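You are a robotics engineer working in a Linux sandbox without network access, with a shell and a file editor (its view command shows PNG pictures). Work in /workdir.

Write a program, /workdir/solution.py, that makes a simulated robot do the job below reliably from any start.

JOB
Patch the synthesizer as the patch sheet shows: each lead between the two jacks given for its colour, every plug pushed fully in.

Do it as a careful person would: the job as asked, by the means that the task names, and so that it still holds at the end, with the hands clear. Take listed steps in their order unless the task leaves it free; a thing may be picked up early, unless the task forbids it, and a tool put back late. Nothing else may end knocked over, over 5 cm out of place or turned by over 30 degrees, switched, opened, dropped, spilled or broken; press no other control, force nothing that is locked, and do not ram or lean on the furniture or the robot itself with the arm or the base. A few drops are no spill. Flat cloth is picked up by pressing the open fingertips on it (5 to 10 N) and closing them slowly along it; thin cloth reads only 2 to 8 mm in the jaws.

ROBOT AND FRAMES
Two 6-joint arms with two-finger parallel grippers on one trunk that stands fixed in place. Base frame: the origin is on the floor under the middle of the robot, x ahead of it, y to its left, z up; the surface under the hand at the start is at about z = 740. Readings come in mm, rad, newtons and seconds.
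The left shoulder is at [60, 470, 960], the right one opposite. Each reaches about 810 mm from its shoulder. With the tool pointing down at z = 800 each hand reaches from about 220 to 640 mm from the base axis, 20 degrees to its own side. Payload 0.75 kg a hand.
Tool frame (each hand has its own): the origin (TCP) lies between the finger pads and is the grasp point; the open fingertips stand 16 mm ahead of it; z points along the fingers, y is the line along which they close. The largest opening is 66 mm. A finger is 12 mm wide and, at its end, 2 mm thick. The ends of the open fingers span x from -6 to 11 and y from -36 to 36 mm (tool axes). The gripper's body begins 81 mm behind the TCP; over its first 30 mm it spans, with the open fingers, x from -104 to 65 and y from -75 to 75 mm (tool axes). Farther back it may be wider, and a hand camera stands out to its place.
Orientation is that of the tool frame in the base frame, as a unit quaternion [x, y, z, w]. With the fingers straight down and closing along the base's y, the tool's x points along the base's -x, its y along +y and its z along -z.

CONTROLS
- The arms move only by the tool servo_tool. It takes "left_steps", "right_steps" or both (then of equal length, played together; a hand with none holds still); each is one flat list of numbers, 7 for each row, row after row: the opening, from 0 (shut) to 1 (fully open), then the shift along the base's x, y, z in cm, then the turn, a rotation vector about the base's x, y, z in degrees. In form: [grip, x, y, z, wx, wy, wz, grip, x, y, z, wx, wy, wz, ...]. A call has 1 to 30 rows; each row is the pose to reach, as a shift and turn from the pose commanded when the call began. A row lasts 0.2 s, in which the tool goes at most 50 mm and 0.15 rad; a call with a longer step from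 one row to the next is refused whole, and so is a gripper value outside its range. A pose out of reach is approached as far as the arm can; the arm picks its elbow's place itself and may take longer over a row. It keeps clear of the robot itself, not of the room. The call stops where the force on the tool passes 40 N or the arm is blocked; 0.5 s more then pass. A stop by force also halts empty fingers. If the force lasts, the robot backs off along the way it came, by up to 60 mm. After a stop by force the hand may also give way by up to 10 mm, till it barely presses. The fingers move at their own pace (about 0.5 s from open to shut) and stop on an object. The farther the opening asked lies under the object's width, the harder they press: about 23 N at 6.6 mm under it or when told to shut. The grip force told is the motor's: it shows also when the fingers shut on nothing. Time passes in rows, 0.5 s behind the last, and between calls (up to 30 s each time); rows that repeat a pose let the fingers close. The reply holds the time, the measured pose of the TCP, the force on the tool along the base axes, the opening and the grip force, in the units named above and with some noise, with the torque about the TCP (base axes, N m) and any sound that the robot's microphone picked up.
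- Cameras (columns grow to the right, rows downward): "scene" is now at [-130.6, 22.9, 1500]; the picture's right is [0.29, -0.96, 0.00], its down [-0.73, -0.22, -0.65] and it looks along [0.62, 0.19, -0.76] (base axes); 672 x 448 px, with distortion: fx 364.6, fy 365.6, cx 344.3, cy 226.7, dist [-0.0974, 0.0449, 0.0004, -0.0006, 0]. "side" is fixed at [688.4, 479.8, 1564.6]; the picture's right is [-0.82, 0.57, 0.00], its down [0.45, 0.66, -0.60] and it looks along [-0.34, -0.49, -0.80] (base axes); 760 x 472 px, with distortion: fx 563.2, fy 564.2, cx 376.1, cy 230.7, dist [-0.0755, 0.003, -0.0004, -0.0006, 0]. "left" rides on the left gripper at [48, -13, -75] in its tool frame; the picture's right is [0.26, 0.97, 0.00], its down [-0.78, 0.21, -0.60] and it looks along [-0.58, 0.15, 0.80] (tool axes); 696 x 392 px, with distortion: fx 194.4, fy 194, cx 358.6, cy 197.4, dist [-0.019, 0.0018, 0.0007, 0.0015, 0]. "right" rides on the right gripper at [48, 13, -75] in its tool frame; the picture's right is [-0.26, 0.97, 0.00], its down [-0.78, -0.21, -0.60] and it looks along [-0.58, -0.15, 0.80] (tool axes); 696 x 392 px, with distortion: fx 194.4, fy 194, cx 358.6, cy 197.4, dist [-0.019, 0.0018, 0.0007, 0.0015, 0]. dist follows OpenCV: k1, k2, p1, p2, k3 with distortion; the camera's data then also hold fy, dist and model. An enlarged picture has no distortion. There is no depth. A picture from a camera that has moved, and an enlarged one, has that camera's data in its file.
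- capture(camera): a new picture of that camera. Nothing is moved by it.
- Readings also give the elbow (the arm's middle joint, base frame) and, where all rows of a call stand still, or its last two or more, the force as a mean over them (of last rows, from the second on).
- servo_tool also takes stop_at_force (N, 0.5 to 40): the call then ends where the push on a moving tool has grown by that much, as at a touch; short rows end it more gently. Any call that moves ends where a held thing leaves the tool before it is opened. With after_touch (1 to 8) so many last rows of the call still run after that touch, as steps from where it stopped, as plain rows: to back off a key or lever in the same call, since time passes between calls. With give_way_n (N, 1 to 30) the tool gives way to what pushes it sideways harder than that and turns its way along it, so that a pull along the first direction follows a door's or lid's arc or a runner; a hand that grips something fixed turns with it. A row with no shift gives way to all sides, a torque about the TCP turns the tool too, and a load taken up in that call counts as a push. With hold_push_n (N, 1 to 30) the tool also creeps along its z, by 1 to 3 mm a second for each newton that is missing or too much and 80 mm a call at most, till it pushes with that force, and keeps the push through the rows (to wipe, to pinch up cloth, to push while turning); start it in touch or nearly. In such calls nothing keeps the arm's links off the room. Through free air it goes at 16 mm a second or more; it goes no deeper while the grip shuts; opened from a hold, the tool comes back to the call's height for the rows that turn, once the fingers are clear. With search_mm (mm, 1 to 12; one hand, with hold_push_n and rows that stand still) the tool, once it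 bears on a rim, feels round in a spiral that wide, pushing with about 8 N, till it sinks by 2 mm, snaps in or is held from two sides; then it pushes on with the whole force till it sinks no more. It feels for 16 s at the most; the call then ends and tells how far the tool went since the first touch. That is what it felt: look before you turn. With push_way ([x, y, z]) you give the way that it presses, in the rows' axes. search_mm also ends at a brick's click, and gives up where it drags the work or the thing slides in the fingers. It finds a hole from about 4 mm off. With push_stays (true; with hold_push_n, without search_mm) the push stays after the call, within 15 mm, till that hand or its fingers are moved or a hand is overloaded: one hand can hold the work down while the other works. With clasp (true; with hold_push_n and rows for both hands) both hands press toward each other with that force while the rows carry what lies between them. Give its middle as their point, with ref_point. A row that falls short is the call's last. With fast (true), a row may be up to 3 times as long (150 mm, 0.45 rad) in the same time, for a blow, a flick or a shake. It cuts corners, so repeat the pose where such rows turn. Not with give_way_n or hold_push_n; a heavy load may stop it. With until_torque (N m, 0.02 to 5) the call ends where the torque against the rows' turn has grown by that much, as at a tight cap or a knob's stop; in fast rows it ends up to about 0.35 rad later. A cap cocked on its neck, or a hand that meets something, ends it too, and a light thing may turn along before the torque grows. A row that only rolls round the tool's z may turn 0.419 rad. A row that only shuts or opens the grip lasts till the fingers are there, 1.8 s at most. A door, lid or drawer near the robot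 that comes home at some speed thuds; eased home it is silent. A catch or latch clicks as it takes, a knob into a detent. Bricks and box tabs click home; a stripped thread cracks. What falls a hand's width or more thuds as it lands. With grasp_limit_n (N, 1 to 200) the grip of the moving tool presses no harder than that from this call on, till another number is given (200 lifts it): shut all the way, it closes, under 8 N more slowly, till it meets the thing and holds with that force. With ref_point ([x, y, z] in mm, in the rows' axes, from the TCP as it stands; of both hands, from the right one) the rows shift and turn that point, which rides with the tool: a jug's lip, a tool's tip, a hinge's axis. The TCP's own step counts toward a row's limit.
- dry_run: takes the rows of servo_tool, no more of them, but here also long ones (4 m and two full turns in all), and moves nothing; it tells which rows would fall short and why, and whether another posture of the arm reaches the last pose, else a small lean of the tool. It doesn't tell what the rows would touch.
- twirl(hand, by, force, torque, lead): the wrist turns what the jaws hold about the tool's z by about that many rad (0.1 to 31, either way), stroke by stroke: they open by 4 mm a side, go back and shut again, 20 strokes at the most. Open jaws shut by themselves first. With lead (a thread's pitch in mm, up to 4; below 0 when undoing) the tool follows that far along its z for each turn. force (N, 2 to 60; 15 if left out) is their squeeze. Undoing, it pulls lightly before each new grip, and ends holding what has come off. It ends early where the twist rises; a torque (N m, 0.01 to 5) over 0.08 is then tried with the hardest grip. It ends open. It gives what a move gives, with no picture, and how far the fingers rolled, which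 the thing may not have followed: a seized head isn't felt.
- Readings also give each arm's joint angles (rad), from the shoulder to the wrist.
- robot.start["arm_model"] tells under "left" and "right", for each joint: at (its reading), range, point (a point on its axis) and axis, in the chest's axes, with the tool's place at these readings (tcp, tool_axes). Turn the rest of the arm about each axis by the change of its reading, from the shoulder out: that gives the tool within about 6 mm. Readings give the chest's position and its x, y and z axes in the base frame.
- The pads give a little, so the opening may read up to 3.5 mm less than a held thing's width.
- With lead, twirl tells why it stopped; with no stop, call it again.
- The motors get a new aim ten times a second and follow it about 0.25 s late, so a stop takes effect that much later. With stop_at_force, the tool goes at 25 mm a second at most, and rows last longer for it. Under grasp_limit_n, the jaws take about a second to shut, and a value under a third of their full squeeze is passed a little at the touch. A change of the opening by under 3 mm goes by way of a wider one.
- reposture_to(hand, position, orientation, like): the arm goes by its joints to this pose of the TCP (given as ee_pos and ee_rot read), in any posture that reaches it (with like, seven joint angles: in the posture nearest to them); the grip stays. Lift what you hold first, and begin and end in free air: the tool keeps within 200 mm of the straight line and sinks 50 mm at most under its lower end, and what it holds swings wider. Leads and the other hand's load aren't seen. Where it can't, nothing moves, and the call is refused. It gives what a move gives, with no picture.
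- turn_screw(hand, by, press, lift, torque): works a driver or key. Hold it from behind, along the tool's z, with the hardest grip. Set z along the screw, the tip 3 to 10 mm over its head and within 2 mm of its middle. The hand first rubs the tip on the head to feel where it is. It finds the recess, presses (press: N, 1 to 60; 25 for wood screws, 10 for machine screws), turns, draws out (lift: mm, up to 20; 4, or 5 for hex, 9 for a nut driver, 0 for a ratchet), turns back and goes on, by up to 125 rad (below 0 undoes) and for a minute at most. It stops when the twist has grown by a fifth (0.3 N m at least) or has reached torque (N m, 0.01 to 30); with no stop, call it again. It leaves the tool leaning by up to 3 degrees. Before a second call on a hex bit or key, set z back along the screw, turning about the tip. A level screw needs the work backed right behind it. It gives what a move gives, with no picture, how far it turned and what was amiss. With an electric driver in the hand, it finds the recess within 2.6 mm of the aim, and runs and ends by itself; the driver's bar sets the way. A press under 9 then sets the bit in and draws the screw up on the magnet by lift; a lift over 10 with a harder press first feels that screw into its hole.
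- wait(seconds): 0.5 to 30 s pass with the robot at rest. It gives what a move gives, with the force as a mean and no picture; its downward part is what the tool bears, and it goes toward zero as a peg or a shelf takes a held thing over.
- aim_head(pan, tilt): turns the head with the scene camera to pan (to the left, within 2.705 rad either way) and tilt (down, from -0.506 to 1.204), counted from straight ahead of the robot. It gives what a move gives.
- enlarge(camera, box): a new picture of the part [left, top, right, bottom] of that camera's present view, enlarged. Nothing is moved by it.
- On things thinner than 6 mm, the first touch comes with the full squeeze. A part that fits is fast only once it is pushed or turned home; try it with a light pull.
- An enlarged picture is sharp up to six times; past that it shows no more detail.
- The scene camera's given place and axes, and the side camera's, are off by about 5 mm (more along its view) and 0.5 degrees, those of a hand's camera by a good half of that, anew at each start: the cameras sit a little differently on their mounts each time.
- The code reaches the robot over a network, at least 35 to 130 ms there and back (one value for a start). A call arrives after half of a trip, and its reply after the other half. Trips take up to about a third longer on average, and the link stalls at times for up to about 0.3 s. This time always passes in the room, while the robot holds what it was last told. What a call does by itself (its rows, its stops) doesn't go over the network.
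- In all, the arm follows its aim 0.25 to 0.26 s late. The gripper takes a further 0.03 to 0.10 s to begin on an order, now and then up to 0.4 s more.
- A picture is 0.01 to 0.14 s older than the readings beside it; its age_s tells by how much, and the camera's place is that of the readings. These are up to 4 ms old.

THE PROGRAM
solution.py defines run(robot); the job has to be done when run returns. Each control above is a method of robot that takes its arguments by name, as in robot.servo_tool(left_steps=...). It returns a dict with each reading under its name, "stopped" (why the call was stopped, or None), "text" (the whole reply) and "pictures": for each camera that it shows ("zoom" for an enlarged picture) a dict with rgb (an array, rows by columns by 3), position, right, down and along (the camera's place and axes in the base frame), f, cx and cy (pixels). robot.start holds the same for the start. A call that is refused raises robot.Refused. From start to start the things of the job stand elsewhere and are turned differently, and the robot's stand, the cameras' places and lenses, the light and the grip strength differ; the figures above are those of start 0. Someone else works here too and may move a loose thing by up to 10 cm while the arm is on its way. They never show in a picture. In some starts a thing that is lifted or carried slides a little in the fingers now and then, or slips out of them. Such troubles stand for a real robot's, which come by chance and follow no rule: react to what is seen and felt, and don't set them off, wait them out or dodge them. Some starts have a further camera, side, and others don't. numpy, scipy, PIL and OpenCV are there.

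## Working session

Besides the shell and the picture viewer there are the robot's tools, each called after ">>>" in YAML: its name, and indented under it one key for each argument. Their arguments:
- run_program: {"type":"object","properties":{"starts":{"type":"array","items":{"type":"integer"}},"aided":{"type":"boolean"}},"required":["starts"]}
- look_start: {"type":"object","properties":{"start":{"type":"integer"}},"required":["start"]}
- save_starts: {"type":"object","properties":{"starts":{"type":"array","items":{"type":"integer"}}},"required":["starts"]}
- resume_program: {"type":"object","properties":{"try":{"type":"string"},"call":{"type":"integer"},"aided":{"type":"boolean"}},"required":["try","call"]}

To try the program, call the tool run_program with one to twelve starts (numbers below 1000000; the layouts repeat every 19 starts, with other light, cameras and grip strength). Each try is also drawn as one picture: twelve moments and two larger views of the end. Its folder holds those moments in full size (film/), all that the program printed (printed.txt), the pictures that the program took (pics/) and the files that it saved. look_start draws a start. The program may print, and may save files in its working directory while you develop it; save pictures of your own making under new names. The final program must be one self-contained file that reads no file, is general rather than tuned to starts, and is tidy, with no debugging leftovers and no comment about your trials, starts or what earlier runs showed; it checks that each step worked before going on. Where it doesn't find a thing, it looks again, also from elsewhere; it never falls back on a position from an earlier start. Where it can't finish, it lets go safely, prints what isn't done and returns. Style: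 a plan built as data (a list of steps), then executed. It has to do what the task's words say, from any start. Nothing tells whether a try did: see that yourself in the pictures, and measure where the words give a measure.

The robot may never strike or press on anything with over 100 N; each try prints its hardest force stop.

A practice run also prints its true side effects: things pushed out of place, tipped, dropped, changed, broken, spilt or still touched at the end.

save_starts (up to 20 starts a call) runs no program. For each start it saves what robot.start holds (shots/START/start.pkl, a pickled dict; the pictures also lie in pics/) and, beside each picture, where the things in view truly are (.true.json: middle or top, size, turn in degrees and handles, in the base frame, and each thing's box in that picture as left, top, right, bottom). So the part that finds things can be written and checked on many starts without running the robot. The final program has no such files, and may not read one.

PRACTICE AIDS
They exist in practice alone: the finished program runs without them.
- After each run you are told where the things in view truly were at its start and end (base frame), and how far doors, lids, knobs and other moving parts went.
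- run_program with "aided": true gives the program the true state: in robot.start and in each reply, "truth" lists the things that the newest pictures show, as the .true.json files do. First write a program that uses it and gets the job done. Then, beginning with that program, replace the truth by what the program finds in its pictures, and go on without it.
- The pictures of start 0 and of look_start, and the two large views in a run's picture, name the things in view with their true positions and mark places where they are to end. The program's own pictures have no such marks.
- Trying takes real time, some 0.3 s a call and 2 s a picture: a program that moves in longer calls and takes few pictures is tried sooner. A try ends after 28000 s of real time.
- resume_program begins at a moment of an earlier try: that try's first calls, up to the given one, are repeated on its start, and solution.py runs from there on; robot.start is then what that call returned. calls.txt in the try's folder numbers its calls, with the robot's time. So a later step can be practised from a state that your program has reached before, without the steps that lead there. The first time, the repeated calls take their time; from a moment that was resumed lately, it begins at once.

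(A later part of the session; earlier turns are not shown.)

```bash
cd /workdir && cat build.sh && wc -l src/*.py dev/wrap.py && cat src/00_head.py src/10_geometry.py src/20_colour.py src/25_fingers.py
```

```text
#!/bin/bash
cd /workdir
python3 - "$@" <<'Q'
import sys,glob
parts=[open(f).read().rstrip('\n') for f in sorted(glob.glob('src/*.py'))]
open('dev/lib.py','w').write('\n\n\n'.join(parts)+'\n')
if sys.argv[1:]==['final']:
    open('solution.py','w').write('\n'.join(l for l in '\n\n\n'.join(parts).split('\n') if '#DEV' not in l)+'\n')
elif sys.argv[1:]!=['lib']:
    parts+=[open(f).read().rstrip('\n') for f in sys.argv[1:]]
    open('solution.py','w').write('\n\n\n'.join(parts)+'\n')
Q
   66 src/00_head.py
  144 src/10_geometry.py
   48 src/20_colour.py
   48 src/25_fingers.py
  147 src/30_plug.py
  143 src/40_panel.py
   28 src/42_sheet.py
   88 src/45_arm.py
  189 src/50_hand.py
  185 src/55_bench.py
  112 src/60_grasp.py
   66 src/65_pick.py
  106 src/70_insert.py
  186 src/80_job.py
   37 dev/wrap.py
 1593 total
"""Patches the synthesizer as its patch sheet shows. Lengths are in mm."""

from collections import namedtuple
from itertools import product

import cv2
import numpy as np
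from scipy import ndimage
from scipy.spatial import cKDTree
from scipy.spatial.transform import Rotation

PIXEL_MIDDLE = 0.5
TABLE_Z = 740.0
TABLE_MIDDLE = np.array([420.0, 0.0, TABLE_Z])

# The leads' colours: their hue, how far it may stray, and their least saturation.
HUES = {"red": (2, 14, 0.45), "yellow": (48, 14, 0.45), "green": (122, 50, 0.28), "blue": (220, 26, 0.3),
        "purple": (280, 35, 0.3)}

# A plug, along its axis from the shoulder that meets the panel.
PIN, BODY, TAIL = 14.0, 26.0, 10.0
PIN_RADIUS, BODY_RADIUS, TAIL_RADII, CABLE_RADIUS = 1.75, 5.5, (4.5, 2.8), 1.9
PLUG_HALF = 5.1

# The panel, seen from the front: x to the right, y to the back, from its middle.
PANEL_Z = TABLE_Z + 52.0
PANEL_HALF, SYNTH_HALF = np.array([168.0, 60.0]), (182.0, 63.0)
MODULES = [("CLOCK", "RUN", "RESET"), ("LFO", "RATE", "SYNC"), ("OSC", "PITCH", "WIDTH"),
           ("ENV", "GATE", "HOLD"), ("FILTER", "IN", "CUTOFF"), ("AMP", "IN", "LEVEL")]
MODULE_X = 56.0 * (np.arange(6) - 2.5)
JACKS = {f"{module} {name}": np.array([x + dx, y, 0.0])
         for (module, first, second), x in zip(MODULES, MODULE_X)
         for name, dx, y in ((first, -14, 4), (second, 14, 4), ("OUT", 0, -34))}
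KNOB_Y = 46.0
ARCH_HEIGHT = 100.0

# The patch sheet leans back and shows the panel enlarged, this far up from its foot.
SHEET_LEAN, DIAGRAM_SCALE, DIAGRAM_RISE = np.radians(30), 1.13, 201.0

# Outline edges of one finger in the tool's axes, y counted from its gripping face.
FINGER_EDGES = np.array([[[7.4, 2.45, 16], [15.0, 17.5, -20]],
                         [[-21.1, 5.5, -40], [-1.95, 0.4, 16]],
                         [[-1.95, 0.4, 16], [7.4, 0.4, 16]]])
FULL_OPENING, LOOK_OPENING, PICK_OPENING, RELEASE_OPENING = 66.0, 44.0, 22.0, 18.0
HELD_OPENING, HELD_SLACK = 9.8, 1.6

# Sections of one finger (z, x from and to, y from and to) and the hand's blocks (x, y and z, each from and to).
FINGER_SECTIONS = np.array([[-77, -26, 27, 6.5, 26], [-44, -22, 26, 6, 26], [-30, -18, 17, 4.6, 21.7],
                            [16, -2, 7.4, 0.3, 2.5]])
HAND_BLOCKS = [((-26, 22), (-75, 75), (-113, -77)), ((45, 65), (-24, 24), (-95, -75)),
               ((-104, -62), (-22, 22), (-148, -95)), ((-118, -104), (-22, 22), (-148, -115)),
               ((-35, 35), (-35, 35), (-230, -113))]

# The robot's own stand and shoulders, as upright blocks: x, y, half their width and depth, and their top.
ROBOT_POSTS = [(0, 0, 180, 600, 834), (60, 470, 105, 105, 1020), (60, -470, 105, 105, 1020)]

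# The arm's joints: sag and growth of the friction band (rad for each N m of load), the band itself (rad)
# and their stiffness (N m for each rad).
SAG = np.array([0, 2.9, 2.0, 9.0, 4.0, 0]) / 1000
BAND = np.array([2.4, 8.0, 6.0, 2.0, 2.5, 2.0]) / 1000
BAND_GROWTH = np.array([0, 1.6, 0, 0, 0, 0]) / 1000
STIFFNESS = np.array([150.0, 265.0, 265.0, 150.0, 150.0, 40.0])


class Setback(Exception):
    """A step did not work; the scene has to be looked at anew."""
# ---------------------------------------------------------------- geometry

UP = np.array([0.0, 0.0, 1.0])


def unit(v):
    v = np.asarray(v, float)
    return v / np.maximum(np.linalg.norm(v, axis=-1, keepdims=True), 1e-12)


def heading(angle):
    return np.array([np.cos(angle), np.sin(angle), 0.0])


def rotation(rotvec):
    return cv2.Rodrigues(np.asarray(rotvec, float))[0]


def rotvec(matrix):
    return cv2.Rodrigues(matrix)[0].ravel()


def axes(z, x):
    """Right-handed axes with the given z and an x as near to the given one as can be."""
    z = unit(z)
    x = unit(np.asarray(x, float) - z * np.dot(x, z))
    return np.column_stack([x, np.cross(z, x), z])


def angle_between(a, b):
    return np.degrees(np.arccos(np.clip(unit(a) @ unit(b), -1, 1)))


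class Pose:
    """A rigid transform: pose @ pose chains them, pose(points) maps points."""

    def __init__(self, R=None, t=(0, 0, 0)):
        self.R = np.eye(3) if R is None else np.asarray(R, float)
        self.t = np.asarray(t, float)

    def __matmul__(self, other):
        return Pose(self.R @ other.R, self.R @ other.t + self.t)

    def __call__(self, points):
        return np.asarray(points, float) @ self.R.T + self.t

    def inv(self):
        return Pose(self.R.T, -self.R.T @ self.t)

    def shifted(self, by):
        return Pose(self.R, self.t + by)

    def nudged(self, step):
        """Shifted (mm) and turned (degrees) in its own axes."""
        return self @ Pose(rotation(np.radians(step[3:6])), step[:3])

    def toward(self, other, share):
        turn = rotation(share * rotvec(other.R @ self.R.T))
        return Pose(turn @ self.R, self.t + share * (other.t - self.t))


class View:
    """A picture with its lens and the camera's pose as the robot reads it."""

    def __init__(self, picture):
        self.rgb = np.ascontiguousarray(picture["rgb"][..., :3], np.uint8)
        self.size = np.array(self.rgb.shape[1::-1])
        self.focal = np.array([picture["f"], picture.get("fy", picture["f"])], float)
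        self.centre = np.array([picture["cx"], picture["cy"]], float) - PIXEL_MIDDLE
        self.dist = np.array(picture.get("dist", np.zeros(5)), float)
        self.pose = Pose(axes(picture["along"], picture["right"]), picture["position"])
        self.grey = cv2.cvtColor(self.rgb, cv2.COLOR_RGB2GRAY).astype(np.float32)

    def pixels(self, points):
        """Pixels of points given in the camera's axes."""
        points = np.asarray(points, float)
        depth = np.maximum(points[..., 2], 1e-3)
        x, y = points[..., 0] / depth, points[..., 1] / depth
        if self.dist.any():
            k1, k2, p1, p2 = self.dist[:4]
            r2 = np.minimum(x * x + y * y, 9.0)
            gain = 1 + k1 * r2 + k2 * r2 * r2
            x, y = (x * gain + 2 * p1 * x * y + p2 * (r2 + 2 * x * x),
                    y * gain + p1 * (r2 + 2 * y * y) + 2 * p2 * x * y)
        return np.stack([x, y], -1) * self.focal + self.centre

    def project(self, points):
        return self.pixels(self.pose.inv()(points))

    def scale_at(self, point):
        """Pixels for each mm."""
        return self.focal[0] / max(self.pose.inv()(point)[2], 50.0)

    def rays(self, pixels):
        """Directions of pixels in the camera's axes, with a depth of one."""
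        xy = (np.reshape(pixels, (-1, 2)) - self.centre) / self.focal
        if self.dist.any():
            xy = cv2.undistortPoints(xy[:, None], np.eye(3), self.dist)[:, 0]
        return np.column_stack([xy, np.ones(len(xy))])

    def on_level(self, pixels, z):
        rays = self.rays(pixels) @ self.pose.R.T
        return self.pose.t + rays * ((z - self.pose.t[2]) / rays[:, 2])[:, None]

    def inside(self, pixels, margin=0):
        return ((pixels >= margin) & (pixels <= self.size - 1 - margin)).all(-1)


def sample(image, pixels):
    """Image values at fractional pixels (an array of n x 2 or rows x columns x 2)."""
    grid = np.clip(pixels, -1e4, 1e4).astype(np.float32)
    flat = grid.ndim == 2
    values = cv2.remap(image, grid[None] if flat else grid, None, cv2.INTER_LINEAR,
                       borderMode=cv2.BORDER_REPLICATE)
    return values[0] if flat else values


def peak_offset(before, at, after):
    return 0.5 * (before - after) / np.minimum(before - 2 * at + after, -1e-9)


def find_edges(image, pixels, normals, reach):
    """Along each normal, where the image falls most steeply: (offsets, steepness)."""
    steps = np.arange(-reach - 1.5, reach + 1.6, 0.5)
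    profile = sample(image, pixels[:, None] + normals[:, None] * steps[:, None])
    fall = -ndimage.gaussian_filter1d(profile, 1.6, axis=1, order=1, mode="nearest") * 2
    favour = np.exp(-0.5 * (steps / (1.2 * reach)) ** 2)
    best = np.clip((fall * favour).argmax(1), 1, len(steps) - 2)
    row = np.arange(len(pixels))
    fine = peak_offset(fall[row, best - 1], fall[row, best], fall[row, best + 1])
    return steps[best] + 0.5 * np.clip(fine, -1, 1), fall[row, best]


def robust_fit(misses, start, spread, noise, rounds=5):
    """Parameters that make misses(parameters) small, outliers aside; each is held near 0 by its spread."""
    x = np.array(start, float)
    prior = np.diag(1 / np.square(np.asarray(spread, float)))
    for _ in range(rounds):
        r = misses(x)
        J = np.column_stack([(misses(x + step) - r) / 0.01 for step in 0.01 * np.eye(len(x))])
        weight = 1 / (1 + (r / (2 * noise)) ** 2) ** 1.5 / noise ** 2
        normal = J.T @ (J * weight[:, None]) + prior
        x = x - np.linalg.solve(normal, J.T @ (weight * r) + prior @ x)
    return x, np.linalg.inv(normal)
# ---------------------------------------------------------------- colours

def white_balanced(rgb):
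    """The picture with the cast of its commonest near-grey taken out."""
    pixels = rgb[::4, ::4].reshape(-1, 3).astype(np.float32) + 1
    pixels = pixels[(pixels.max(1) < 250) & (pixels.mean(1) > 55)]
    casts = np.log(pixels[:, [0, 2]] / pixels[:, [1]])
    cast = np.array([0.05, -0.08])
    likely = np.exp(-((casts - cast) ** 2).sum(1) / 0.045)
    for width in (0.15, 0.1, 0.07, 0.05):
        weight = likely * np.exp(-((casts - cast) ** 2).sum(1) / (2 * width ** 2))
        cast = (weight @ casts + 1e-6 * cast) / (weight.sum() + 1e-6)
    return (rgb / np.exp([cast[0], 0, cast[1]])).astype(np.float32)


class Colours:
    """Where a picture shows the colours of the leads."""

    def __init__(self, rgb):
        self.rgb = white_balanced(rgb)
        self.hue, saturation, value = cv2.split(cv2.cvtColor(cv2.GaussianBlur(self.rgb, (0, 0), 0.6), cv2.COLOR_RGB2HSV))
        self.saturation = saturation * value / (value + 5)

    def likeness(self, colour):
        """From 0 to 1, whatever the shade."""
        hue, width, least = HUES[colour]
        gap = (self.hue - hue + 180) % 360 - 180
        return np.clip(0.5 + (self.saturation * np.exp(-(gap / width) ** 4) - least) / 0.36, 0, 1)

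    def mask(self, colour):
        return self.likeness(colour) > 0.5

    def leads(self, but=None, margin=1):
        """The pixels on or near any lead but that of one colour."""
        mask = np.any([self.mask(colour) for colour in HUES if colour != but], axis=0).astype(np.uint8)
        return cv2.dilate(mask, np.ones((2 * margin + 1,) * 2, np.uint8)) > 0

    def cover(self, colour):
        """The share of each pixel that has this colour: along an edge, the mix of what lies on either side."""
        likeness = self.likeness(colour)
        mask = (likeness > 0.5).astype(np.float32)
        disc = cv2.getStructuringElement(cv2.MORPH_ELLIPSE, (5, 5))
        inner, outer = cv2.erode(mask, disc), cv2.erode(1 - mask, disc)
        front, back = (cv2.GaussianBlur(self.rgb * weight[..., None], (0, 0), 1.6)
                       / (cv2.GaussianBlur(weight, (0, 0), 1.6)[..., None] + 1e-9)
                       for weight in (inner + 1e-3 * mask, outer + 1e-3 * (1 - mask)))
        share = (((self.rgb - back) * (front - back)).sum(-1) + 60 * likeness) / (((front - back) ** 2).sum(-1) + 60)
        return cv2.GaussianBlur(np.clip(share, inner, 1 - outer).astype(np.float32), (0, 0), 0.5)
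# ---------------------------------------------------------------- the fingers in their own camera

def finger_outline(opening):
    """Points on the outline of both fingers, and the way the outline runs there."""
    points, ways = [], []
    for side in (1, -1):
        for (a, b), count in zip(FINGER_EDGES, (30, 30, 6)):
            along = a + (b - a) * np.linspace(0, 1, count + 4)[2:-2, None]
            points.append((along + [0, opening / 2, 0]) * [1, side, 1])
            ways.append(np.tile(unit(b - a) * [side, 1, side], (count, 1)))
    return np.vstack(points), np.vstack(ways)


def fit_mount(view, mount):
    """The camera's true place on the hand, from the outline of the fully open fingers: (pose, share seen)."""
    points, ways = finger_outline(FULL_OPENING)
    darkness = -np.log(np.clip(cv2.GaussianBlur(view.grey, (0, 0), 0.7), 25, 110))

    def outline(x):
        return view.pixels(mount.nudged(x).inv()(points))

    way = unit(view.pixels(mount.inv()(points + 0.1 * ways)) - outline(np.zeros(6)))
    normals = np.column_stack([way[:, 1], -way[:, 0]])
    tries = []
    for start in np.vstack([np.zeros(6), 3 * np.eye(6)[:3], -3 * np.eye(6)[:3]]):
        x = start
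        for reach in (14, 10, 6, 3, 2):
            edges = outline(x) + normals * find_edges(darkness, outline(x), normals, reach)[0][:, None]
            x = robust_fit(lambda y: ((outline(y) - edges) * normals).sum(1), x,
                           [3, 3, 4, 0.3, 0.3, 0.3], reach / 6, 3)[0]
        offsets, steepness = find_edges(darkness, outline(x), normals, 3)
        tries.append((mount.nudged(x), np.mean((np.abs(offsets) < 0.7) & (steepness > 0.05))))
    return max(tries, key=lambda found: found[1])


def finger_mask(view, mount, opening, margin=1.0):
    """The pixels that the fingers may cover."""
    mask = np.zeros(view.grey.shape, np.uint8)
    hull = np.array([[7.4, 0.3, 16], [7.4, 2.5, 16], [-2, 0.3, 16], [-2, 2.5, 16], [15, 17.5, -20],
                     [17, 4.6, -30], [17, 21.7, -30], [-21.1, 5.5, -40], [-21.1, 25, -40]])
    root = np.array([[x, y, z] for x, z in ((17, -30), (26, -44), (27, -55), (-26, -55), (-21.1, -40))
                     for y in (6.5, 26.0)])
    for side in (1, -1):
        for part in (hull, root):
            corners = view.pixels(mount.inv()((part + [0, opening / 2, 0]) * [1, side, 1]))
            cv2.fillConvexPoly(mask, cv2.convexHull(np.round(corners).astype(np.int32)), 1)
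    size = 2 * int(margin * view.focal[0] / 100) + 1
    return cv2.dilate(mask, np.ones((size, size), np.uint8)) > 0
```

```bash
cd /workdir && cat src/30_plug.py src/40_panel.py
```

```text
# ---------------------------------------------------------------- plugs

class Plug:
    """A plug's shoulder and the way its pin points."""

    def __init__(self, shoulder, way, misfit=0.0):
        self.shoulder, self.way, self.misfit = np.asarray(shoulder, float), unit(way), misfit

    def at(self, along):
        return self.shoulder + np.multiply.outer(along, self.way)

    @property
    def tip(self):
        return self.at(PIN)

    @property
    def middle(self):
        return self.at(-BODY / 2)

    def moved(self, pose):
        return Plug(pose(self.shoulder), pose.R @ self.way, self.misfit)


def rings(corners, *radii_and_heights):
    angles = (np.arange(corners) + 0.5) * 2 * np.pi / corners
    return np.array([[r * np.cos(a), r * np.sin(a), z] for r, z in radii_and_heights for a in angles])


# Body, tail and the start of the cable, from the middle of the body.
PLUG_PARTS = [rings(8, (BODY_RADIUS, BODY / 2), (BODY_RADIUS, -BODY / 2)),
              rings(12, (TAIL_RADII[0], 2 - BODY / 2), (TAIL_RADII[0], -BODY / 2), (TAIL_RADII[1], -BODY / 2 - TAIL)),
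              rings(12, (CABLE_RADIUS, -BODY / 2), (CABLE_RADIUS, -BODY / 2 - TAIL - 12))]
PLUG_PIN = rings(12, (PIN_RADIUS, BODY / 2), (PIN_RADIUS, BODY / 2 + PIN))


def outline_distance(view, frame, pixels):
    """How far pixels lie outside the coloured outline of a plug at frame (in the camera's axes)."""
    def outside(part):
        corners = view.pixels(frame(part))
        hull = corners[cv2.convexHull(corners.astype(np.float32), returnPoints=False)[:, 0]]
        way = unit(np.roll(hull, -1, 0) - hull)
        normals = np.column_stack([way[:, 1], -way[:, 0]])
        return (normals @ pixels.T - (hull * normals).sum(1)[:, None]).max(0)

    distance = np.min([outside(part) for part in PLUG_PARTS], axis=0)
    pin_in_front = frame.R[:, 2] @ frame([0, 0, BODY / 2]) < 0
    return np.maximum(distance, -outside(PLUG_PIN)) if pin_in_front else distance


def fit_plug(view, cover, guess, normal, spread, hidden=None):
    """Fits the plug's outline to cover, all in the camera's axes.

    spread tells how sure the guess is: along normal, sideways and lengthwise (mm), then in its
    turn about normal and its tilt toward it (degrees). The misfit is the outline's mean error in mm.
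    """
    start = Pose(axes(guess.way, normal), guess.middle)
    scale = view.focal[0] / max(start.t[2], 40.0)
    usable = np.ones(cover.shape, bool) if hidden is None else ~hidden

    def band(x, width):
        frame = start.nudged(x)
        ends = view.pixels(frame([[0, 0, BODY / 2], [0, 0, -BODY / 2 - TAIL - 2.5]]))
        low = np.clip(ends.min(0) - 8 * scale - width, 0, view.size - 1).astype(int)
        high = np.clip(ends.max(0) + 8 * scale + width, 0, view.size - 1).astype(int)
        stride = max(1, int(width / 3))
        pixels = np.mgrid[low[0]:high[0] + 1:stride, low[1]:high[1] + 1:stride].reshape(2, -1).T
        pixels = pixels[(pixels - ends[1]) @ (ends[0] - ends[1]) >= 0]
        pixels = pixels[np.abs(outline_distance(view, frame, pixels)) < width]
        return pixels[usable[pixels[:, 1], pixels[:, 0]]], stride

    def settle(x, blur, roll, rounds):
        pixels, stride = band(x, 3 * blur)
        if len(pixels) * stride ** 2 < 25 * scale * 6 * blur:
            return x, np.inf
        seen = (cv2.GaussianBlur(cover, (0, 0), np.sqrt(blur ** 2 - 1)) if blur > 1.2 else cover)
        seen = seen[pixels[:, 1], pixels[:, 0]]

        def misses(y):
            return 0.5 - 0.5 * np.tanh(0.85 * (outline_distance(view, start.nudged(y), pixels) - y[6]) / blur) - seen

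        x = robust_fit(misses, x, [*spread, roll, 0.1], 0.25, rounds)[0]
        return x, (np.sqrt(np.mean(misses(x) ** 2)) * 4.6 * blur + max(abs(x[6]) - 1.3, 0)) / scale

    x = np.zeros(7)
    for blur in (2.0, 1.0, 0.4):
        x, misfit = settle(x, max(1.1, blur * scale), 0.01, 3)
    if scale > 3 and misfit < 1.5:
        tries = [settle(x + [0, 0, 0, 0, 0, roll, 0], 1.1, 30, 3) for roll in (-15, 0, 15)]
        x, misfit = settle(min(tries, key=lambda found: found[1])[0], 1.1, 30, 3)
    frame = start.nudged(x)
    spine = view.pixels(frame(np.outer(np.linspace(-BODY / 2 - TAIL, BODY / 2, 19), UP)))
    if np.mean(sample(cover, spine) * view.inside(spine)) < 0.35:
        misfit = np.inf
    plug = Plug(frame([0, 0, BODY / 2]), frame.R[:, 2], misfit)
    plug.frame, plug.x = frame, x #DEV
    return plug


def plug_shapes(cover, scale, most=4):
    """Where cover looks like a plug seen at scale (px per mm): (its middle, its way in the picture), best first."""
    grain = 0.6
    coarse = cv2.resize(cover, None, fx=grain / scale, fy=grain / scale, interpolation=cv2.INTER_AREA)
    rows, columns = np.mgrid[-18:19, -18:19] / grain
    angles = np.radians(np.arange(0, 360, 12))
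    scores = []
    for angle in angles:
        along = (columns * np.cos(angle) + rows * np.sin(angle)) / 0.95
        aside = np.abs(rows * np.cos(angle) - columns * np.sin(angle))
        radius = np.interp(along, [-BODY / 2 - TAIL, -BODY / 2], [TAIL_RADII[1], PLUG_HALF])
        outside = np.maximum(aside - radius, along - BODY / 2)
        telling = np.where(along > BODY / 2, 2, np.clip(aside - 1.5, 0.2, 1) * (along > -BODY / 2 - TAIL))
        kernel = np.tanh(0.5 - outside) * (outside < 4) * telling
        kernel /= np.where(kernel > 0, kernel[kernel > 0].sum(), -kernel[kernel < 0].sum())
        scores.append(cv2.filter2D(coarse, -1, kernel, borderType=cv2.BORDER_CONSTANT))
    best, turn = np.max(scores, axis=0), np.argmax(scores, axis=0)
    shapes = []
    while len(shapes) < most and best.max() > 0.33:
        column, row = cv2.minMaxLoc(best)[3]
        shapes.append(((np.array([column, row]) + 0.5) * scale / grain - 0.5, heading(angles[turn[row, column]])[:2]))
        plug_shapes.scores = getattr(plug_shapes, 'scores', [])[-9:] + [round(float(best.max()), 2)] #DEV
        cv2.line(best, *[tuple(int(n) for n in np.round([column, row] + end * grain * shapes[-1][1]))
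                         for end in (12, -24)], 0, int(15 * grain))
    return shapes


def slanted_ways(view, pixel, way, slants):
    """The ray through a pixel, and the ways in space that show there along a way in the picture."""
    ray, ahead = unit(view.rays([pixel, pixel + way]))
    return ray, [np.cos(slant) * unit(ahead - ray) + np.sin(slant) * ray for slant in np.radians(slants)]


def resting_plug(view, cover, hidden, pixel, way, level):
    """The plug, lying or leaning on a level, that shows at a pixel of a far camera; in the base frame."""
    up = view.pose.R.T @ UP
    fits = []
    for sense in (1, -1):
        ray, ways = slanted_ways(view, pixel, sense * way, (-50, -25, 0, 25, 50))
        flat = unit(ways[2] - ray * (ways[2] @ up) / (ray @ up))
        for guess in [flat] + [w for w in ways if w @ up < -0.2]:
            height = level + max(PLUG_HALF, 1.5 - (PIN + BODY / 2) * (guess @ up))
            middle = ray * (height - view.pose.t[2]) / (ray @ up)
            spread = [0.3, 5, 5, 15, 1 if guess is flat else 10]
            plug = fit_plug(view, cover, Plug(middle + guess * BODY / 2, guess), up if guess is flat else ray,
                            spread, hidden)
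            fits.append((plug.misfit * (0.8 if guess is flat else 1), plug))
    resting_plug.fits = fits #DEV
    return min(fits, key=lambda fit: fit[0])[1].moved(view.pose)
# ---------------------------------------------------------------- the synthesizer's panel

PRINT_SCALE = 4.0


def panel_grid(scale, half=PANEL_HALF):
    """Points of the panel, one for each pixel of a picture of it."""
    x, y = np.meshgrid(*[(np.arange(round(2 * h * scale)) + 0.5) / scale - h for h in half])
    return np.stack([x, y, 0 * x], -1)


def drawn_jacks(scale, half):
    """The jacks, and the dark boxes round the outputs."""
    x, y, _ = np.moveaxis(panel_grid(scale, half), -1, 0)
    picture = np.full(x.shape, 185, np.float32)
    for middle in MODULE_X:
        picture[(np.abs(x - middle) < 13) & (np.abs(y + 40) < 16)] = 48
    for jack in JACKS.values():
        gap = np.hypot(x - jack[0], y - jack[1])
        picture[gap < 5.3] = 125
        picture[gap < 2.2] = 20
    return picture


def drawn_panel(scale, half=PANEL_HALF):
    """The panel's main marks and its surroundings, without its lettering."""
    x, y, _ = np.moveaxis(panel_grid(scale, half), -1, 0)
    picture = drawn_jacks(scale, half)
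    picture[np.abs(x[..., None] - MODULE_X - 28).min(-1) < 0.5] = 60
    picture[(np.abs(x) > PANEL_HALF[0]) | (y < -PANEL_HALF[1])] = 40
    picture[y > PANEL_HALF[1]] = 100
    return picture


def spot(view, image, draw, half, planes, area_half):
    """Where on any of these planes the image is most like a drawing: (pose, likeness)."""
    scale = 0.5
    pattern = cv2.resize(draw(4 * scale, half), None, fx=0.25, fy=0.25, interpolation=cv2.INTER_AREA)
    pattern = cv2.GaussianBlur(pattern, (0, 0), 1.0)
    area = panel_grid(scale, area_half)
    best = (planes[0], -1.0)
    for plane in planes:
        flat = cv2.GaussianBlur(sample(image, view.project(plane(area))), (0, 0), 0.8)
        _, likeness, _, (column, row) = cv2.minMaxLoc(cv2.matchTemplate(flat, pattern, cv2.TM_CCOEFF_NORMED))
        if likeness > best[1]:
            best = (Pose(plane.R, plane(area[row, column] + [*(half - 0.5 / scale), 0])), likeness)
    return best


def spot_panel(view):
    """The panel's rough pose in a picture of the table: (pose, likeness)."""
    middle = view.on_level(view.size / 2, PANEL_Z)[0]
    planes = [Pose(rotation(yaw * UP), middle) for yaw in np.radians(np.arange(-150, -29, 1.5))]
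    return spot(view, view.grey, drawn_panel, PANEL_HALF + 10, planes, (520, 340))


def panel_matches(view, camera, picture, reach, size, hidden):
    """Points of the panel's picture and the pixels where the view shows them; camera is in the panel's axes."""
    width, height = view.size
    lens = np.array([[view.focal[0], 0, view.centre[0]], [0, view.focal[1], view.centre[1]], [0, 0, 1]])
    to_camera = camera.inv()
    to_pixels = lens @ np.column_stack([to_camera.R[:, :2], to_camera.t])
    step = 1 / PRINT_SCALE
    from_print = np.array([[step, 0, step / 2 - PANEL_HALF[0]], [0, step, step / 2 - PANEL_HALF[1]], [0, 0, 1]])
    tripled = np.array([[3, 0, 1], [0, 3, 1], [0, 0, 1.0]])
    expected = cv2.warpPerspective(picture, tripled @ to_pixels @ from_print, (3 * width, 3 * height),
                                   borderMode=cv2.BORDER_REPLICATE)
    blur = max(0.7, reach / 16)
    expected = cv2.GaussianBlur(cv2.resize(expected, (width, height), interpolation=cv2.INTER_AREA), (0, 0), blur)
    seen = cv2.GaussianBlur(view.grey, (0, 0), blur)

    columns, rows = np.meshgrid(np.arange(width), np.arange(height))
    on_panel = np.stack([columns, rows, np.ones_like(rows)], -1) @ np.linalg.inv(to_pixels).T
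    x, y = np.moveaxis(on_panel[..., :2] / np.maximum(on_panel[..., 2:], 1e-9), -1, 0)
    usable = (np.abs(x) < PANEL_HALF[0] - 2) & (y > 1 - PANEL_HALF[1]) & (y < KNOB_Y - 10)
    if hidden is not None:
        usable &= ~hidden
    roomy = cv2.blur(usable.astype(np.float32), (2 * size + 1,) * 2) > 0.7
    roomy[:size + 2] = roomy[-size - 2:] = roomy[:, :size + 2] = roomy[:, -size - 2:] = False
    corners = cv2.goodFeaturesToTrack(expected, 160, 0.02, size * 0.9, mask=roomy.astype(np.uint8), blockSize=size)

    points, pixels = [], []
    for c, r in [] if corners is None else corners[:, 0].astype(int):
        patch = np.s_[r - size:r + size + 1, c - size:c + size + 1]
        left, top = max(c - size - reach, 0), max(r - size - reach, 0)
        around = seen[top:r + size + reach + 1, left:c + size + reach + 1]
        mask = None if usable[patch].all() else usable[patch].astype(np.float32)
        likeness = np.nan_to_num(cv2.matchTemplate(around, expected[patch], cv2.TM_CCOEFF_NORMED, mask=mask),
                                 posinf=0, neginf=0)
        _, best, _, (i, j) = cv2.minMaxLoc(likeness)
        if 0.65 < best < 1.01 and 0 < i < likeness.shape[1] - 1 and 0 < j < likeness.shape[0] - 1:
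            points.append([x[r, c], y[r, c], 0])
            pixels.append([left + size + i + peak_offset(*likeness[j, i - 1:i + 2]),
                           top + size + j + peak_offset(*likeness[j - 1:j + 2, i])])
    return np.array(points), np.array(pixels)


def track_panel(view, carrier, mount, picture, spread, reaches, hidden=None):
    """Refines the pose, in the panel's axes, of what carries the camera: (pose, marks that agree).

    The view must be free of distortion.
    """
    x, agree = np.zeros(6), 0
    for reach in reaches:
        points, pixels = panel_matches(view, carrier.nudged(x) @ mount, picture, reach,
                                       20 if reach > 12 else 12, hidden)
        if len(points) < 6:
            return carrier, 0

        def misses(y):
            return (view.pixels((carrier.nudged(y) @ mount).inv()(points)) - pixels).ravel()

        def gaps(y):
            return np.linalg.norm(misses(y).reshape(-1, 2), axis=1)

        if reach > 12:
            x = consensus(misses, x, spread)
        for noise in (reach / 8, max(0.4, reach / 24)):
            x = robust_fit(misses, x, spread, min(noise, 3), 3)[0]
        agree = int((gaps(x) < 1.2).sum())
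    track_panel.debug = points, pixels, gaps(x) #DEV
    return carrier.nudged(x), agree


def consensus(misses, start, spread):
    """The parameters, each set fitted to three matches, that most of the matches agree with."""
    r = misses(start).reshape(-1, 2)
    J = np.stack([(misses(start + step).reshape(-1, 2) - r) / 0.01 for step in 0.01 * np.eye(len(start))], -1)
    prior = np.diag(4 / np.square(spread))
    best = (-1.0, start)
    for picks in np.random.default_rng(0).integers(len(r), size=(150, 3)):
        A = J[picks].reshape(6, -1)
        x = start - np.linalg.solve(A.T @ A + prior, A.T @ r[picks].ravel() + prior @ start)
        x = x - np.linalg.solve(A.T @ A + prior, A.T @ misses(x).reshape(-1, 2)[picks].ravel() + prior @ x)
        support = np.exp(-(misses(x).reshape(-1, 2) ** 2).sum(1) / 32).sum() - 0.2 * np.sum((x / spread) ** 2)
        best = max(best, (support, x), key=lambda found: found[0])
    return best[1]


def level_panel(view, camera):
    """The panel's pose in the base frame, given a fixed camera's pose in the panel's axes."""
    pose = view.pose @ camera.inv()
    return Pose(axes(UP, pose.R[:, 0]), view.on_level(view.project(pose.t), PANEL_Z)[0])
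```

```bash
cd /workdir && cat src/42_sheet.py src/45_arm.py src/50_hand.py
```

```text
# ---------------------------------------------------------------- the patch sheet

def read_sheet(view):
    """The two jacks that the sheet's diagram marks with each colour, and the diagram's pose."""
    def planes(pixel, yaws, rises):
        lean = rotation([np.pi / 2 - SHEET_LEAN, 0, 0])
        return [Pose(DIAGRAM_SCALE * rotation(yaw * UP) @ lean, view.on_level(pixel, height + rise)[0])
                for yaw in yaws for rise in rises]

    height = TABLE_Z + DIAGRAM_RISE * np.cos(SHEET_LEAN)
    image = view.rgb.min(-1).astype(np.float32)
    diagram = spot(view, image, drawn_jacks, PANEL_HALF,
                   planes(view.size / 2, np.radians(np.arange(-130, -49, 2)), [0]), (400, 230))[0]
    for _ in range(2):
        yaws = np.arctan2(diagram.R[1, 0], diagram.R[0, 0]) + np.radians(np.arange(-2, 2.1, 1))
        diagram, likeness = spot(view, image, drawn_jacks, PANEL_HALF,
                                 planes(view.project(diagram.t), yaws, np.arange(-24, 25, 6)), PANEL_HALF + [70, 20])

    colours = Colours(view.rgb)
    dot = rings(12, (1.5, 0), (3.0, 0), (4.5, 0))
    patch = {}
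    for colour in HUES:
        tint = colours.likeness(colour)
        marks = sorted((sample(tint, view.project(diagram(place + dot))).mean(), jack) for jack, place in JACKS.items())
        print(colour, round(likeness, 2), [(round(float(a), 2), b) for a, b in marks[-3:]]) if getattr(read_sheet, 'debug', 0) else None #DEV
        if marks[-2][0] > max(0.25, 1.2 * marks[-3][0]):
            patch[colour] = (marks[-1][1], marks[-2][1])
    return patch, Pose(diagram.R / DIAGRAM_SCALE, diagram.t)
# ---------------------------------------------------------------- arm kinematics

class Chain:
    """The six moving joints of an arm."""

    def __init__(self, start, name):
        model = {key: np.array(value, float) for key, value in start["arm_model"][name].items()}
        chest = Pose(np.transpose(start["chest axes"]), start["chest position"])
        self.moving = np.flatnonzero(np.abs(model["axis"]).sum(1) > 0.5)
        self.rest, self.range = model["at"][self.moving], model["range"][self.moving]
        self.points = chest(model["point"][self.moving])
        self.axes = unit(model["axis"][self.moving]) @ chest.R.T
        self.tool = chest @ Pose(axes(model["tool_axes"][2], model["tool_axes"][0]), model["tcp"])
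        self.links = np.linalg.norm(self.points[[1, 4]] - self.points[2], axis=1)

    def forward(self, joints):
        """The tool's pose, and a point on each joint's axis with that axis."""
        R, t = np.eye(3), np.zeros(3)
        points, turned = np.empty((6, 3)), np.empty((6, 3))
        for i, angle in enumerate(joints - self.rest):
            points[i], turned[i] = R @ self.points[i] + t, R @ self.axes[i]
            R = R @ rotation(self.axes[i] * angle)
            t = points[i] - R @ self.points[i]
        return Pose(R, t) @ self.tool, points, turned

    def pose(self, joints):
        return self.forward(joints)[0]

    def miss(self, joints, target):
        """What the tool lacks to a target, a radian counted as 200 mm, and how each joint changes that."""
        pose, points, turned = self.forward(joints)
        miss = np.r_[target.t - pose.t, 200 * rotvec(target.R @ pose.R.T)]
        return miss, np.hstack([np.cross(turned, pose.t - points), 200 * turned]).T

    def arm_angles(self, wrist):
        """The bearing of the wrist from the shoulder, the upper arm's dip and the elbow's bend; None out of reach."""
        reach = wrist - self.points[1]
        span = np.linalg.norm(reach)
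        upper, fore = self.links
        if not 100 < span < upper + fore - 3:
            return None
        rise = np.arccos((upper ** 2 + span ** 2 - fore ** 2) / (2 * upper * span))
        bend = np.arccos((span ** 2 - upper ** 2 - fore ** 2) / (2 * upper * fore))
        return np.array([np.arctan2(reach[1], reach[0]) * self.axes[0, 2], -np.arcsin(reach[2] / span) - rise, bend])

    def wrist(self, pose):
        return (pose @ self.tool.inv())(self.points[4])

    def solve(self, target, near=None):
        """The joint angles that reach a pose, the rolls continuing those of near; None out of reach."""
        angles = self.arm_angles(self.wrist(target))
        if angles is None:
            return None
        joints = np.r_[self.rest[:3] + angles - self.arm_angles(self.points[4]), 0, 0, 0]
        straight, _, turned = self.forward(joints)
        frame = axes(turned[3], turned[4])
        M = frame.T @ target.R @ straight.R.T @ frame
        joints[3:] = (np.arctan2(M[0, 2], -M[1, 2]), np.arccos(np.clip(M[2, 2], -1, 1)),
                      np.arctan2(M[2, 0], M[2, 1]) * np.sign(turned[5] @ turned[3]))
        if near is not None:
            joints -= 2 * np.pi * np.round((joints - near) / (2 * np.pi))
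        miss, J = self.miss(joints, target)
        return joints + np.linalg.solve(J.T @ J + 4 * np.eye(6), J.T @ miss)

    def room(self, joints):
        """How far the joints are from their nearest limit."""
        return np.minimum(joints - self.range[:, 0], self.range[:, 1] - joints).min()

    def ease(self, pose):
        """How freely the arm moves at a pose: 1 leaves just enough for corrections, 0 is out of reach."""
        joints = self.solve(pose)
        if joints is None:
            return 0.0
        spare = self.links.sum() - np.linalg.norm(self.wrist(pose) - self.points[1])
        return max(min(self.room(joints) / 0.15, (joints[4] - 0.1) / 0.12, spare / 22), 0.0)

    def strain(self, joints, point, force):
        """By how much the aims must lead the joints for a point of the tool to push with a force."""
        tool, points, turned = self.forward(joints)
        return np.cross(turned, tool(point) - points) @ force / 1000 / STIFFNESS

    def friction(self, joints):
        """How far each joint sags under its aim, and the band round that within which it sticks (rad)."""
        tool, points, turned = self.forward(joints)
        masses = np.array([0.2 * points[1] + 0.8 * points[2], (points[2] + points[4]) / 2, tool([0, 0, -110])])
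        levers = np.cross(turned[:, None], masses - points[:, None])[..., 2]
        load = 0.008 * (levers * (np.arange(6)[:, None] < [2, 3, 6])).sum(1)
        return SAG * load, BAND + BAND_GROWTH * np.abs(load)
# ---------------------------------------------------------------- the hands

def enlarged(robot, camera, size, middle, zoom):
    """A new picture round a pixel of a camera's view."""
    extent = np.round(size / zoom)
    corner = np.clip(np.round(np.ravel(middle) - extent / 2), 0, size - extent)
    reply = robot.enlarge(camera=camera, box=[int(n) for n in (*corner, *(corner + extent))])
    return View(reply["pictures"]["zoom"])


def row_count(a, b, pace, turn):
    return int(max(np.linalg.norm(b.t - a.t) / pace, np.linalg.norm(rotvec(b.R @ a.R.T)) / turn)) + 1


def rows_through(targets, pace, turn=0.12):
    """Poses along straight lines through the targets, without the first, at most pace mm and turn rad apart."""
    poses = []
    for a, b in zip(targets, targets[1:]):
        count = row_count(a, b, pace, turn)
        poses += [a.toward(b, (i + 1) / count) for i in range(count)]
    return poses


class Hand:
    """One arm with its gripper and camera. Its poses are those that the motors read.

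    A joint sticks until its aim leads it by its friction band, so the hand keeps
    track of where in that band each aim lies, and takes up the slack as it sets off.
    """

    def __init__(self, robot, name):
        self.robot, self.name = robot, name
        self.chain = Chain(robot.start, name)
        self.take(robot.start)
        self.aim, self.slack, self.offset = self.joints, np.zeros(6), np.zeros(6)
        self.aim_known = False
        self.heard = ""
        self.lens = View(robot.start["pictures"][name])
        self.read_mount = self.pose.inv() @ self.lens.pose
        self.mount, self.mount_seen = fit_mount(self.lens, self.read_mount)
        self.grip = FULL_OPENING
        self.rest = Pose(axes(-UP, [-1, 0, 0]), [300, 420 if name == "left" else -420, TABLE_Z + 260])

    def take(self, reply):
        """Takes in a reply's readings; the finer reading of the tool's place sharpens the joint angles."""
        self.reply = reply
        coarse = self.reading("joint angles")[self.chain.moving]
        read = Pose(Rotation.from_quat(self.reading("ee_rot")).as_matrix(), self.reading("ee_pos"))
        miss, J = self.chain.miss(coarse, read)
        self.joints = coarse + np.linalg.solve(J.T @ J + 100 ** 2 * np.eye(6), J.T @ miss)
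        self.pose = self.chain.pose(self.joints)
        self.opening = float(self.reading("grip_width"))
        self.force = self.reading("force")

    def reading(self, what):
        return np.array(self.reply[f"{self.name}_{what}"], float)

    def send(self, aims):
        """Gives the joints these aims, one to a row."""
        command = self.chain.pose(self.aim)
        poses = rows_through([command, *map(self.chain.pose, aims)], 48, 0.145)
        for part in np.array_split(poses, -(-len(poses) // 30)):
            rows = [[self.grip / FULL_OPENING, *(pose.t - command.t) / 10, *np.degrees(rotvec(pose.R @ command.R.T))]
                    for pose in part]
            self.take(self.robot.servo_tool(**{f"{self.name}_steps": np.ravel(rows).tolist()}))
            self.heard += str(self.reply.get("heard", ""))
            if self.reply["stopped"]:
                self.aim, self.aim_known = self.joints, False
                raise Setback(f"the {self.name} hand stopped: {self.reply['stopped']}")
            command = part[-1]
        self.aim = aims[-1]
        self.robot.aims.append((self.robot.n, self.name, self.aim, self.joints, self.force, self.reading('ft_torque'))) #DEV

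    def follow(self, path, strain=None):
        """Goes through joint angles: in free air, or against something with this strain in the joints."""
        start, aims = self.joints, []
        for before, joints in zip([start, *path], path):
            step = joints - before
            self.slack = self.slack + 0.8 * np.minimum(np.abs(step) / 0.002, 1) ** 2 * (np.sign(step) - self.slack)
            self.offset = self.offset * np.exp(-np.abs(step).max())
            sag, band = self.chain.friction(joints)
            aims.append(joints + sag + band * self.slack + self.offset + (0 if strain is None else strain))
        self.send(aims + aims[-1:])
        if strain is None:
            lead = self.aim - self.joints - sag
            slid = (self.joints - start) * np.sign(step) > 0.1 * band + 0.0005
            self.slack = np.where(slid, np.sign(step), np.clip((lead - self.offset) / band, -1, 1))
            self.offset = np.clip(self.offset + 0.6 * (lead - band * self.slack - self.offset), -0.012, 0.012)

    def joints_at(self, pose, near=None):
        joints = self.chain.solve(pose, near)
        if joints is None or self.chain.room(joints) < 0:
            raise Setback(f"the {self.name} hand can't reach")
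        return joints

    def move(self, *targets, pace=4.0, strain=None):
        """Goes in straight lines."""
        path = [self.joints]
        for pose in rows_through([self.pose, *targets], pace):
            path.append(self.joints_at(pose, path[-1]))
        self.follow(path[1:], strain)

    def travel(self, *targets, pace=35.0):
        """Goes by its joints, which is sure to stay within their limits."""
        path, before = [self.joints], self.pose
        for target in targets:
            joints = self.joints_at(target)
            count = max(row_count(before, target, pace, 0.12), int(np.abs(joints - path[-1]).max() / 0.2))
            path += list(np.linspace(path[-1], joints, count + 1)[1:])
            before = target
        self.follow(path[1:])

    def press(self, target, point, force):
        """Goes to a pose, pushing with a force at a point of the tool."""
        self.move(target, strain=self.chain.strain(self.joints, point, force))

    def set_grip(self, grip):
        self.grip = grip
        self.send([self.aim] * 3)

    def holds_plug(self):
        return abs(self.opening - HELD_OPENING) < HELD_SLACK

    def raised(self, pose, z=0.0):
        """The pose at least at a height, drawn in and turned toward the resting pose as far as the arm needs."""
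        pose = pose.shifted(max(z - pose.t[2], 0) * UP)
        inward = unit((self.chain.points[1] - self.chain.wrist(pose)) * [1, 1, 0])
        for drawn, turned in sorted(product(range(8), repeat=2), key=sum):
            easier = pose.toward(Pose(self.rest.R, pose.t), turned / 12).shifted(20 * drawn * inward)
            if self.chain.ease(easier) > 0.5:
                break
        return easier

    def at_rest(self):
        return np.linalg.norm(self.pose.t - self.rest.t) < 30

    def park(self):
        """Goes up and aside, out of the scene camera's view."""
        if not self.at_rest():
            self.travel(self.raised(self.pose, TABLE_Z + 190), self.rest, pace=45)
        if not self.aim_known:
            like = np.zeros(7)
            like[self.chain.moving] = self.aim = self.joints_at(self.rest)
            self.take(self.robot.reposture_to(hand=self.name, position=self.rest.t.tolist(), like=like.tolist(),
                                              orientation=Rotation.from_matrix(self.rest.R).as_quat().tolist()))
            self.offset, self.aim_known = np.zeros(6), True

    def look(self, point, zoom):
        """An enlarged picture round a point given in the tool's axes."""
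        return enlarged(self.robot, self.name, self.lens.size, self.lens.pixels(self.mount.inv()(point)), zoom)


class Sight:
    """What a hand's camera shows of a lead; plugs are given in the tool's axes."""

    def __init__(self, hand, colour, point, zoom):
        self.mount, self.view = hand.mount, hand.look(point, zoom)
        self.colours = Colours(self.view.rgb)
        self.cover = self.colours.cover(colour)
        self.fingers = finger_mask(self.view, hand.mount, hand.opening, 0.4)
        self.hidden = self.fingers | self.colours.leads(but=colour)

    def fit(self, guess, spread):
        guess = guess.moved(self.mount.inv())
        return fit_plug(self.view, self.cover, guess, guess.middle, spread, self.hidden).moved(self.mount)

    def search(self, guess, doubt):
        """The plug that shows within doubt (mm) of a guess, or None."""
        expected = guess.moved(self.mount.inv())
        plugs = []
        for pixel, way in plug_shapes(self.cover, self.view.focal[0] / expected.middle[2], 3):
            for sense in (1, -1):
                ray, ways = slanted_ways(self.view, pixel, sense * way, (-30, 0, 30))
                middle = ray * np.linalg.norm(expected.middle)
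                if np.linalg.norm(middle - expected.middle) < doubt + 10:
                    plugs += [self.fit(Plug(middle + w * BODY / 2, w).moved(self.mount), [doubt / 2, 8, 8, 15, 12])
                              for w in ways if w @ expected.way > 0.3]
        log('   search', [(round(p.misfit, 2), int(angle_between(p.way, guess.way)), int(np.linalg.norm(p.middle - guess.middle))) for p in plugs]) #DEV
        return min((plug for plug in plugs if plug.misfit < 0.7), default=None,
                   key=lambda plug: plug.misfit + angle_between(plug.way, guess.way) / 300
                   + np.linalg.norm(plug.middle - guess.middle) / (5 * doubt))

    def plug(self, guess):
        """The plug that is expected close to a guess, or None."""
        plug = self.fit(guess, [4, 4, 4, 6, 6])
        if plug.misfit < 0.35:
            return plug
        plugs = [found for found in (plug, self.search(guess, 20)) if found and found.misfit < 0.7]
        return min(plugs, key=lambda found: found.misfit, default=None)
```

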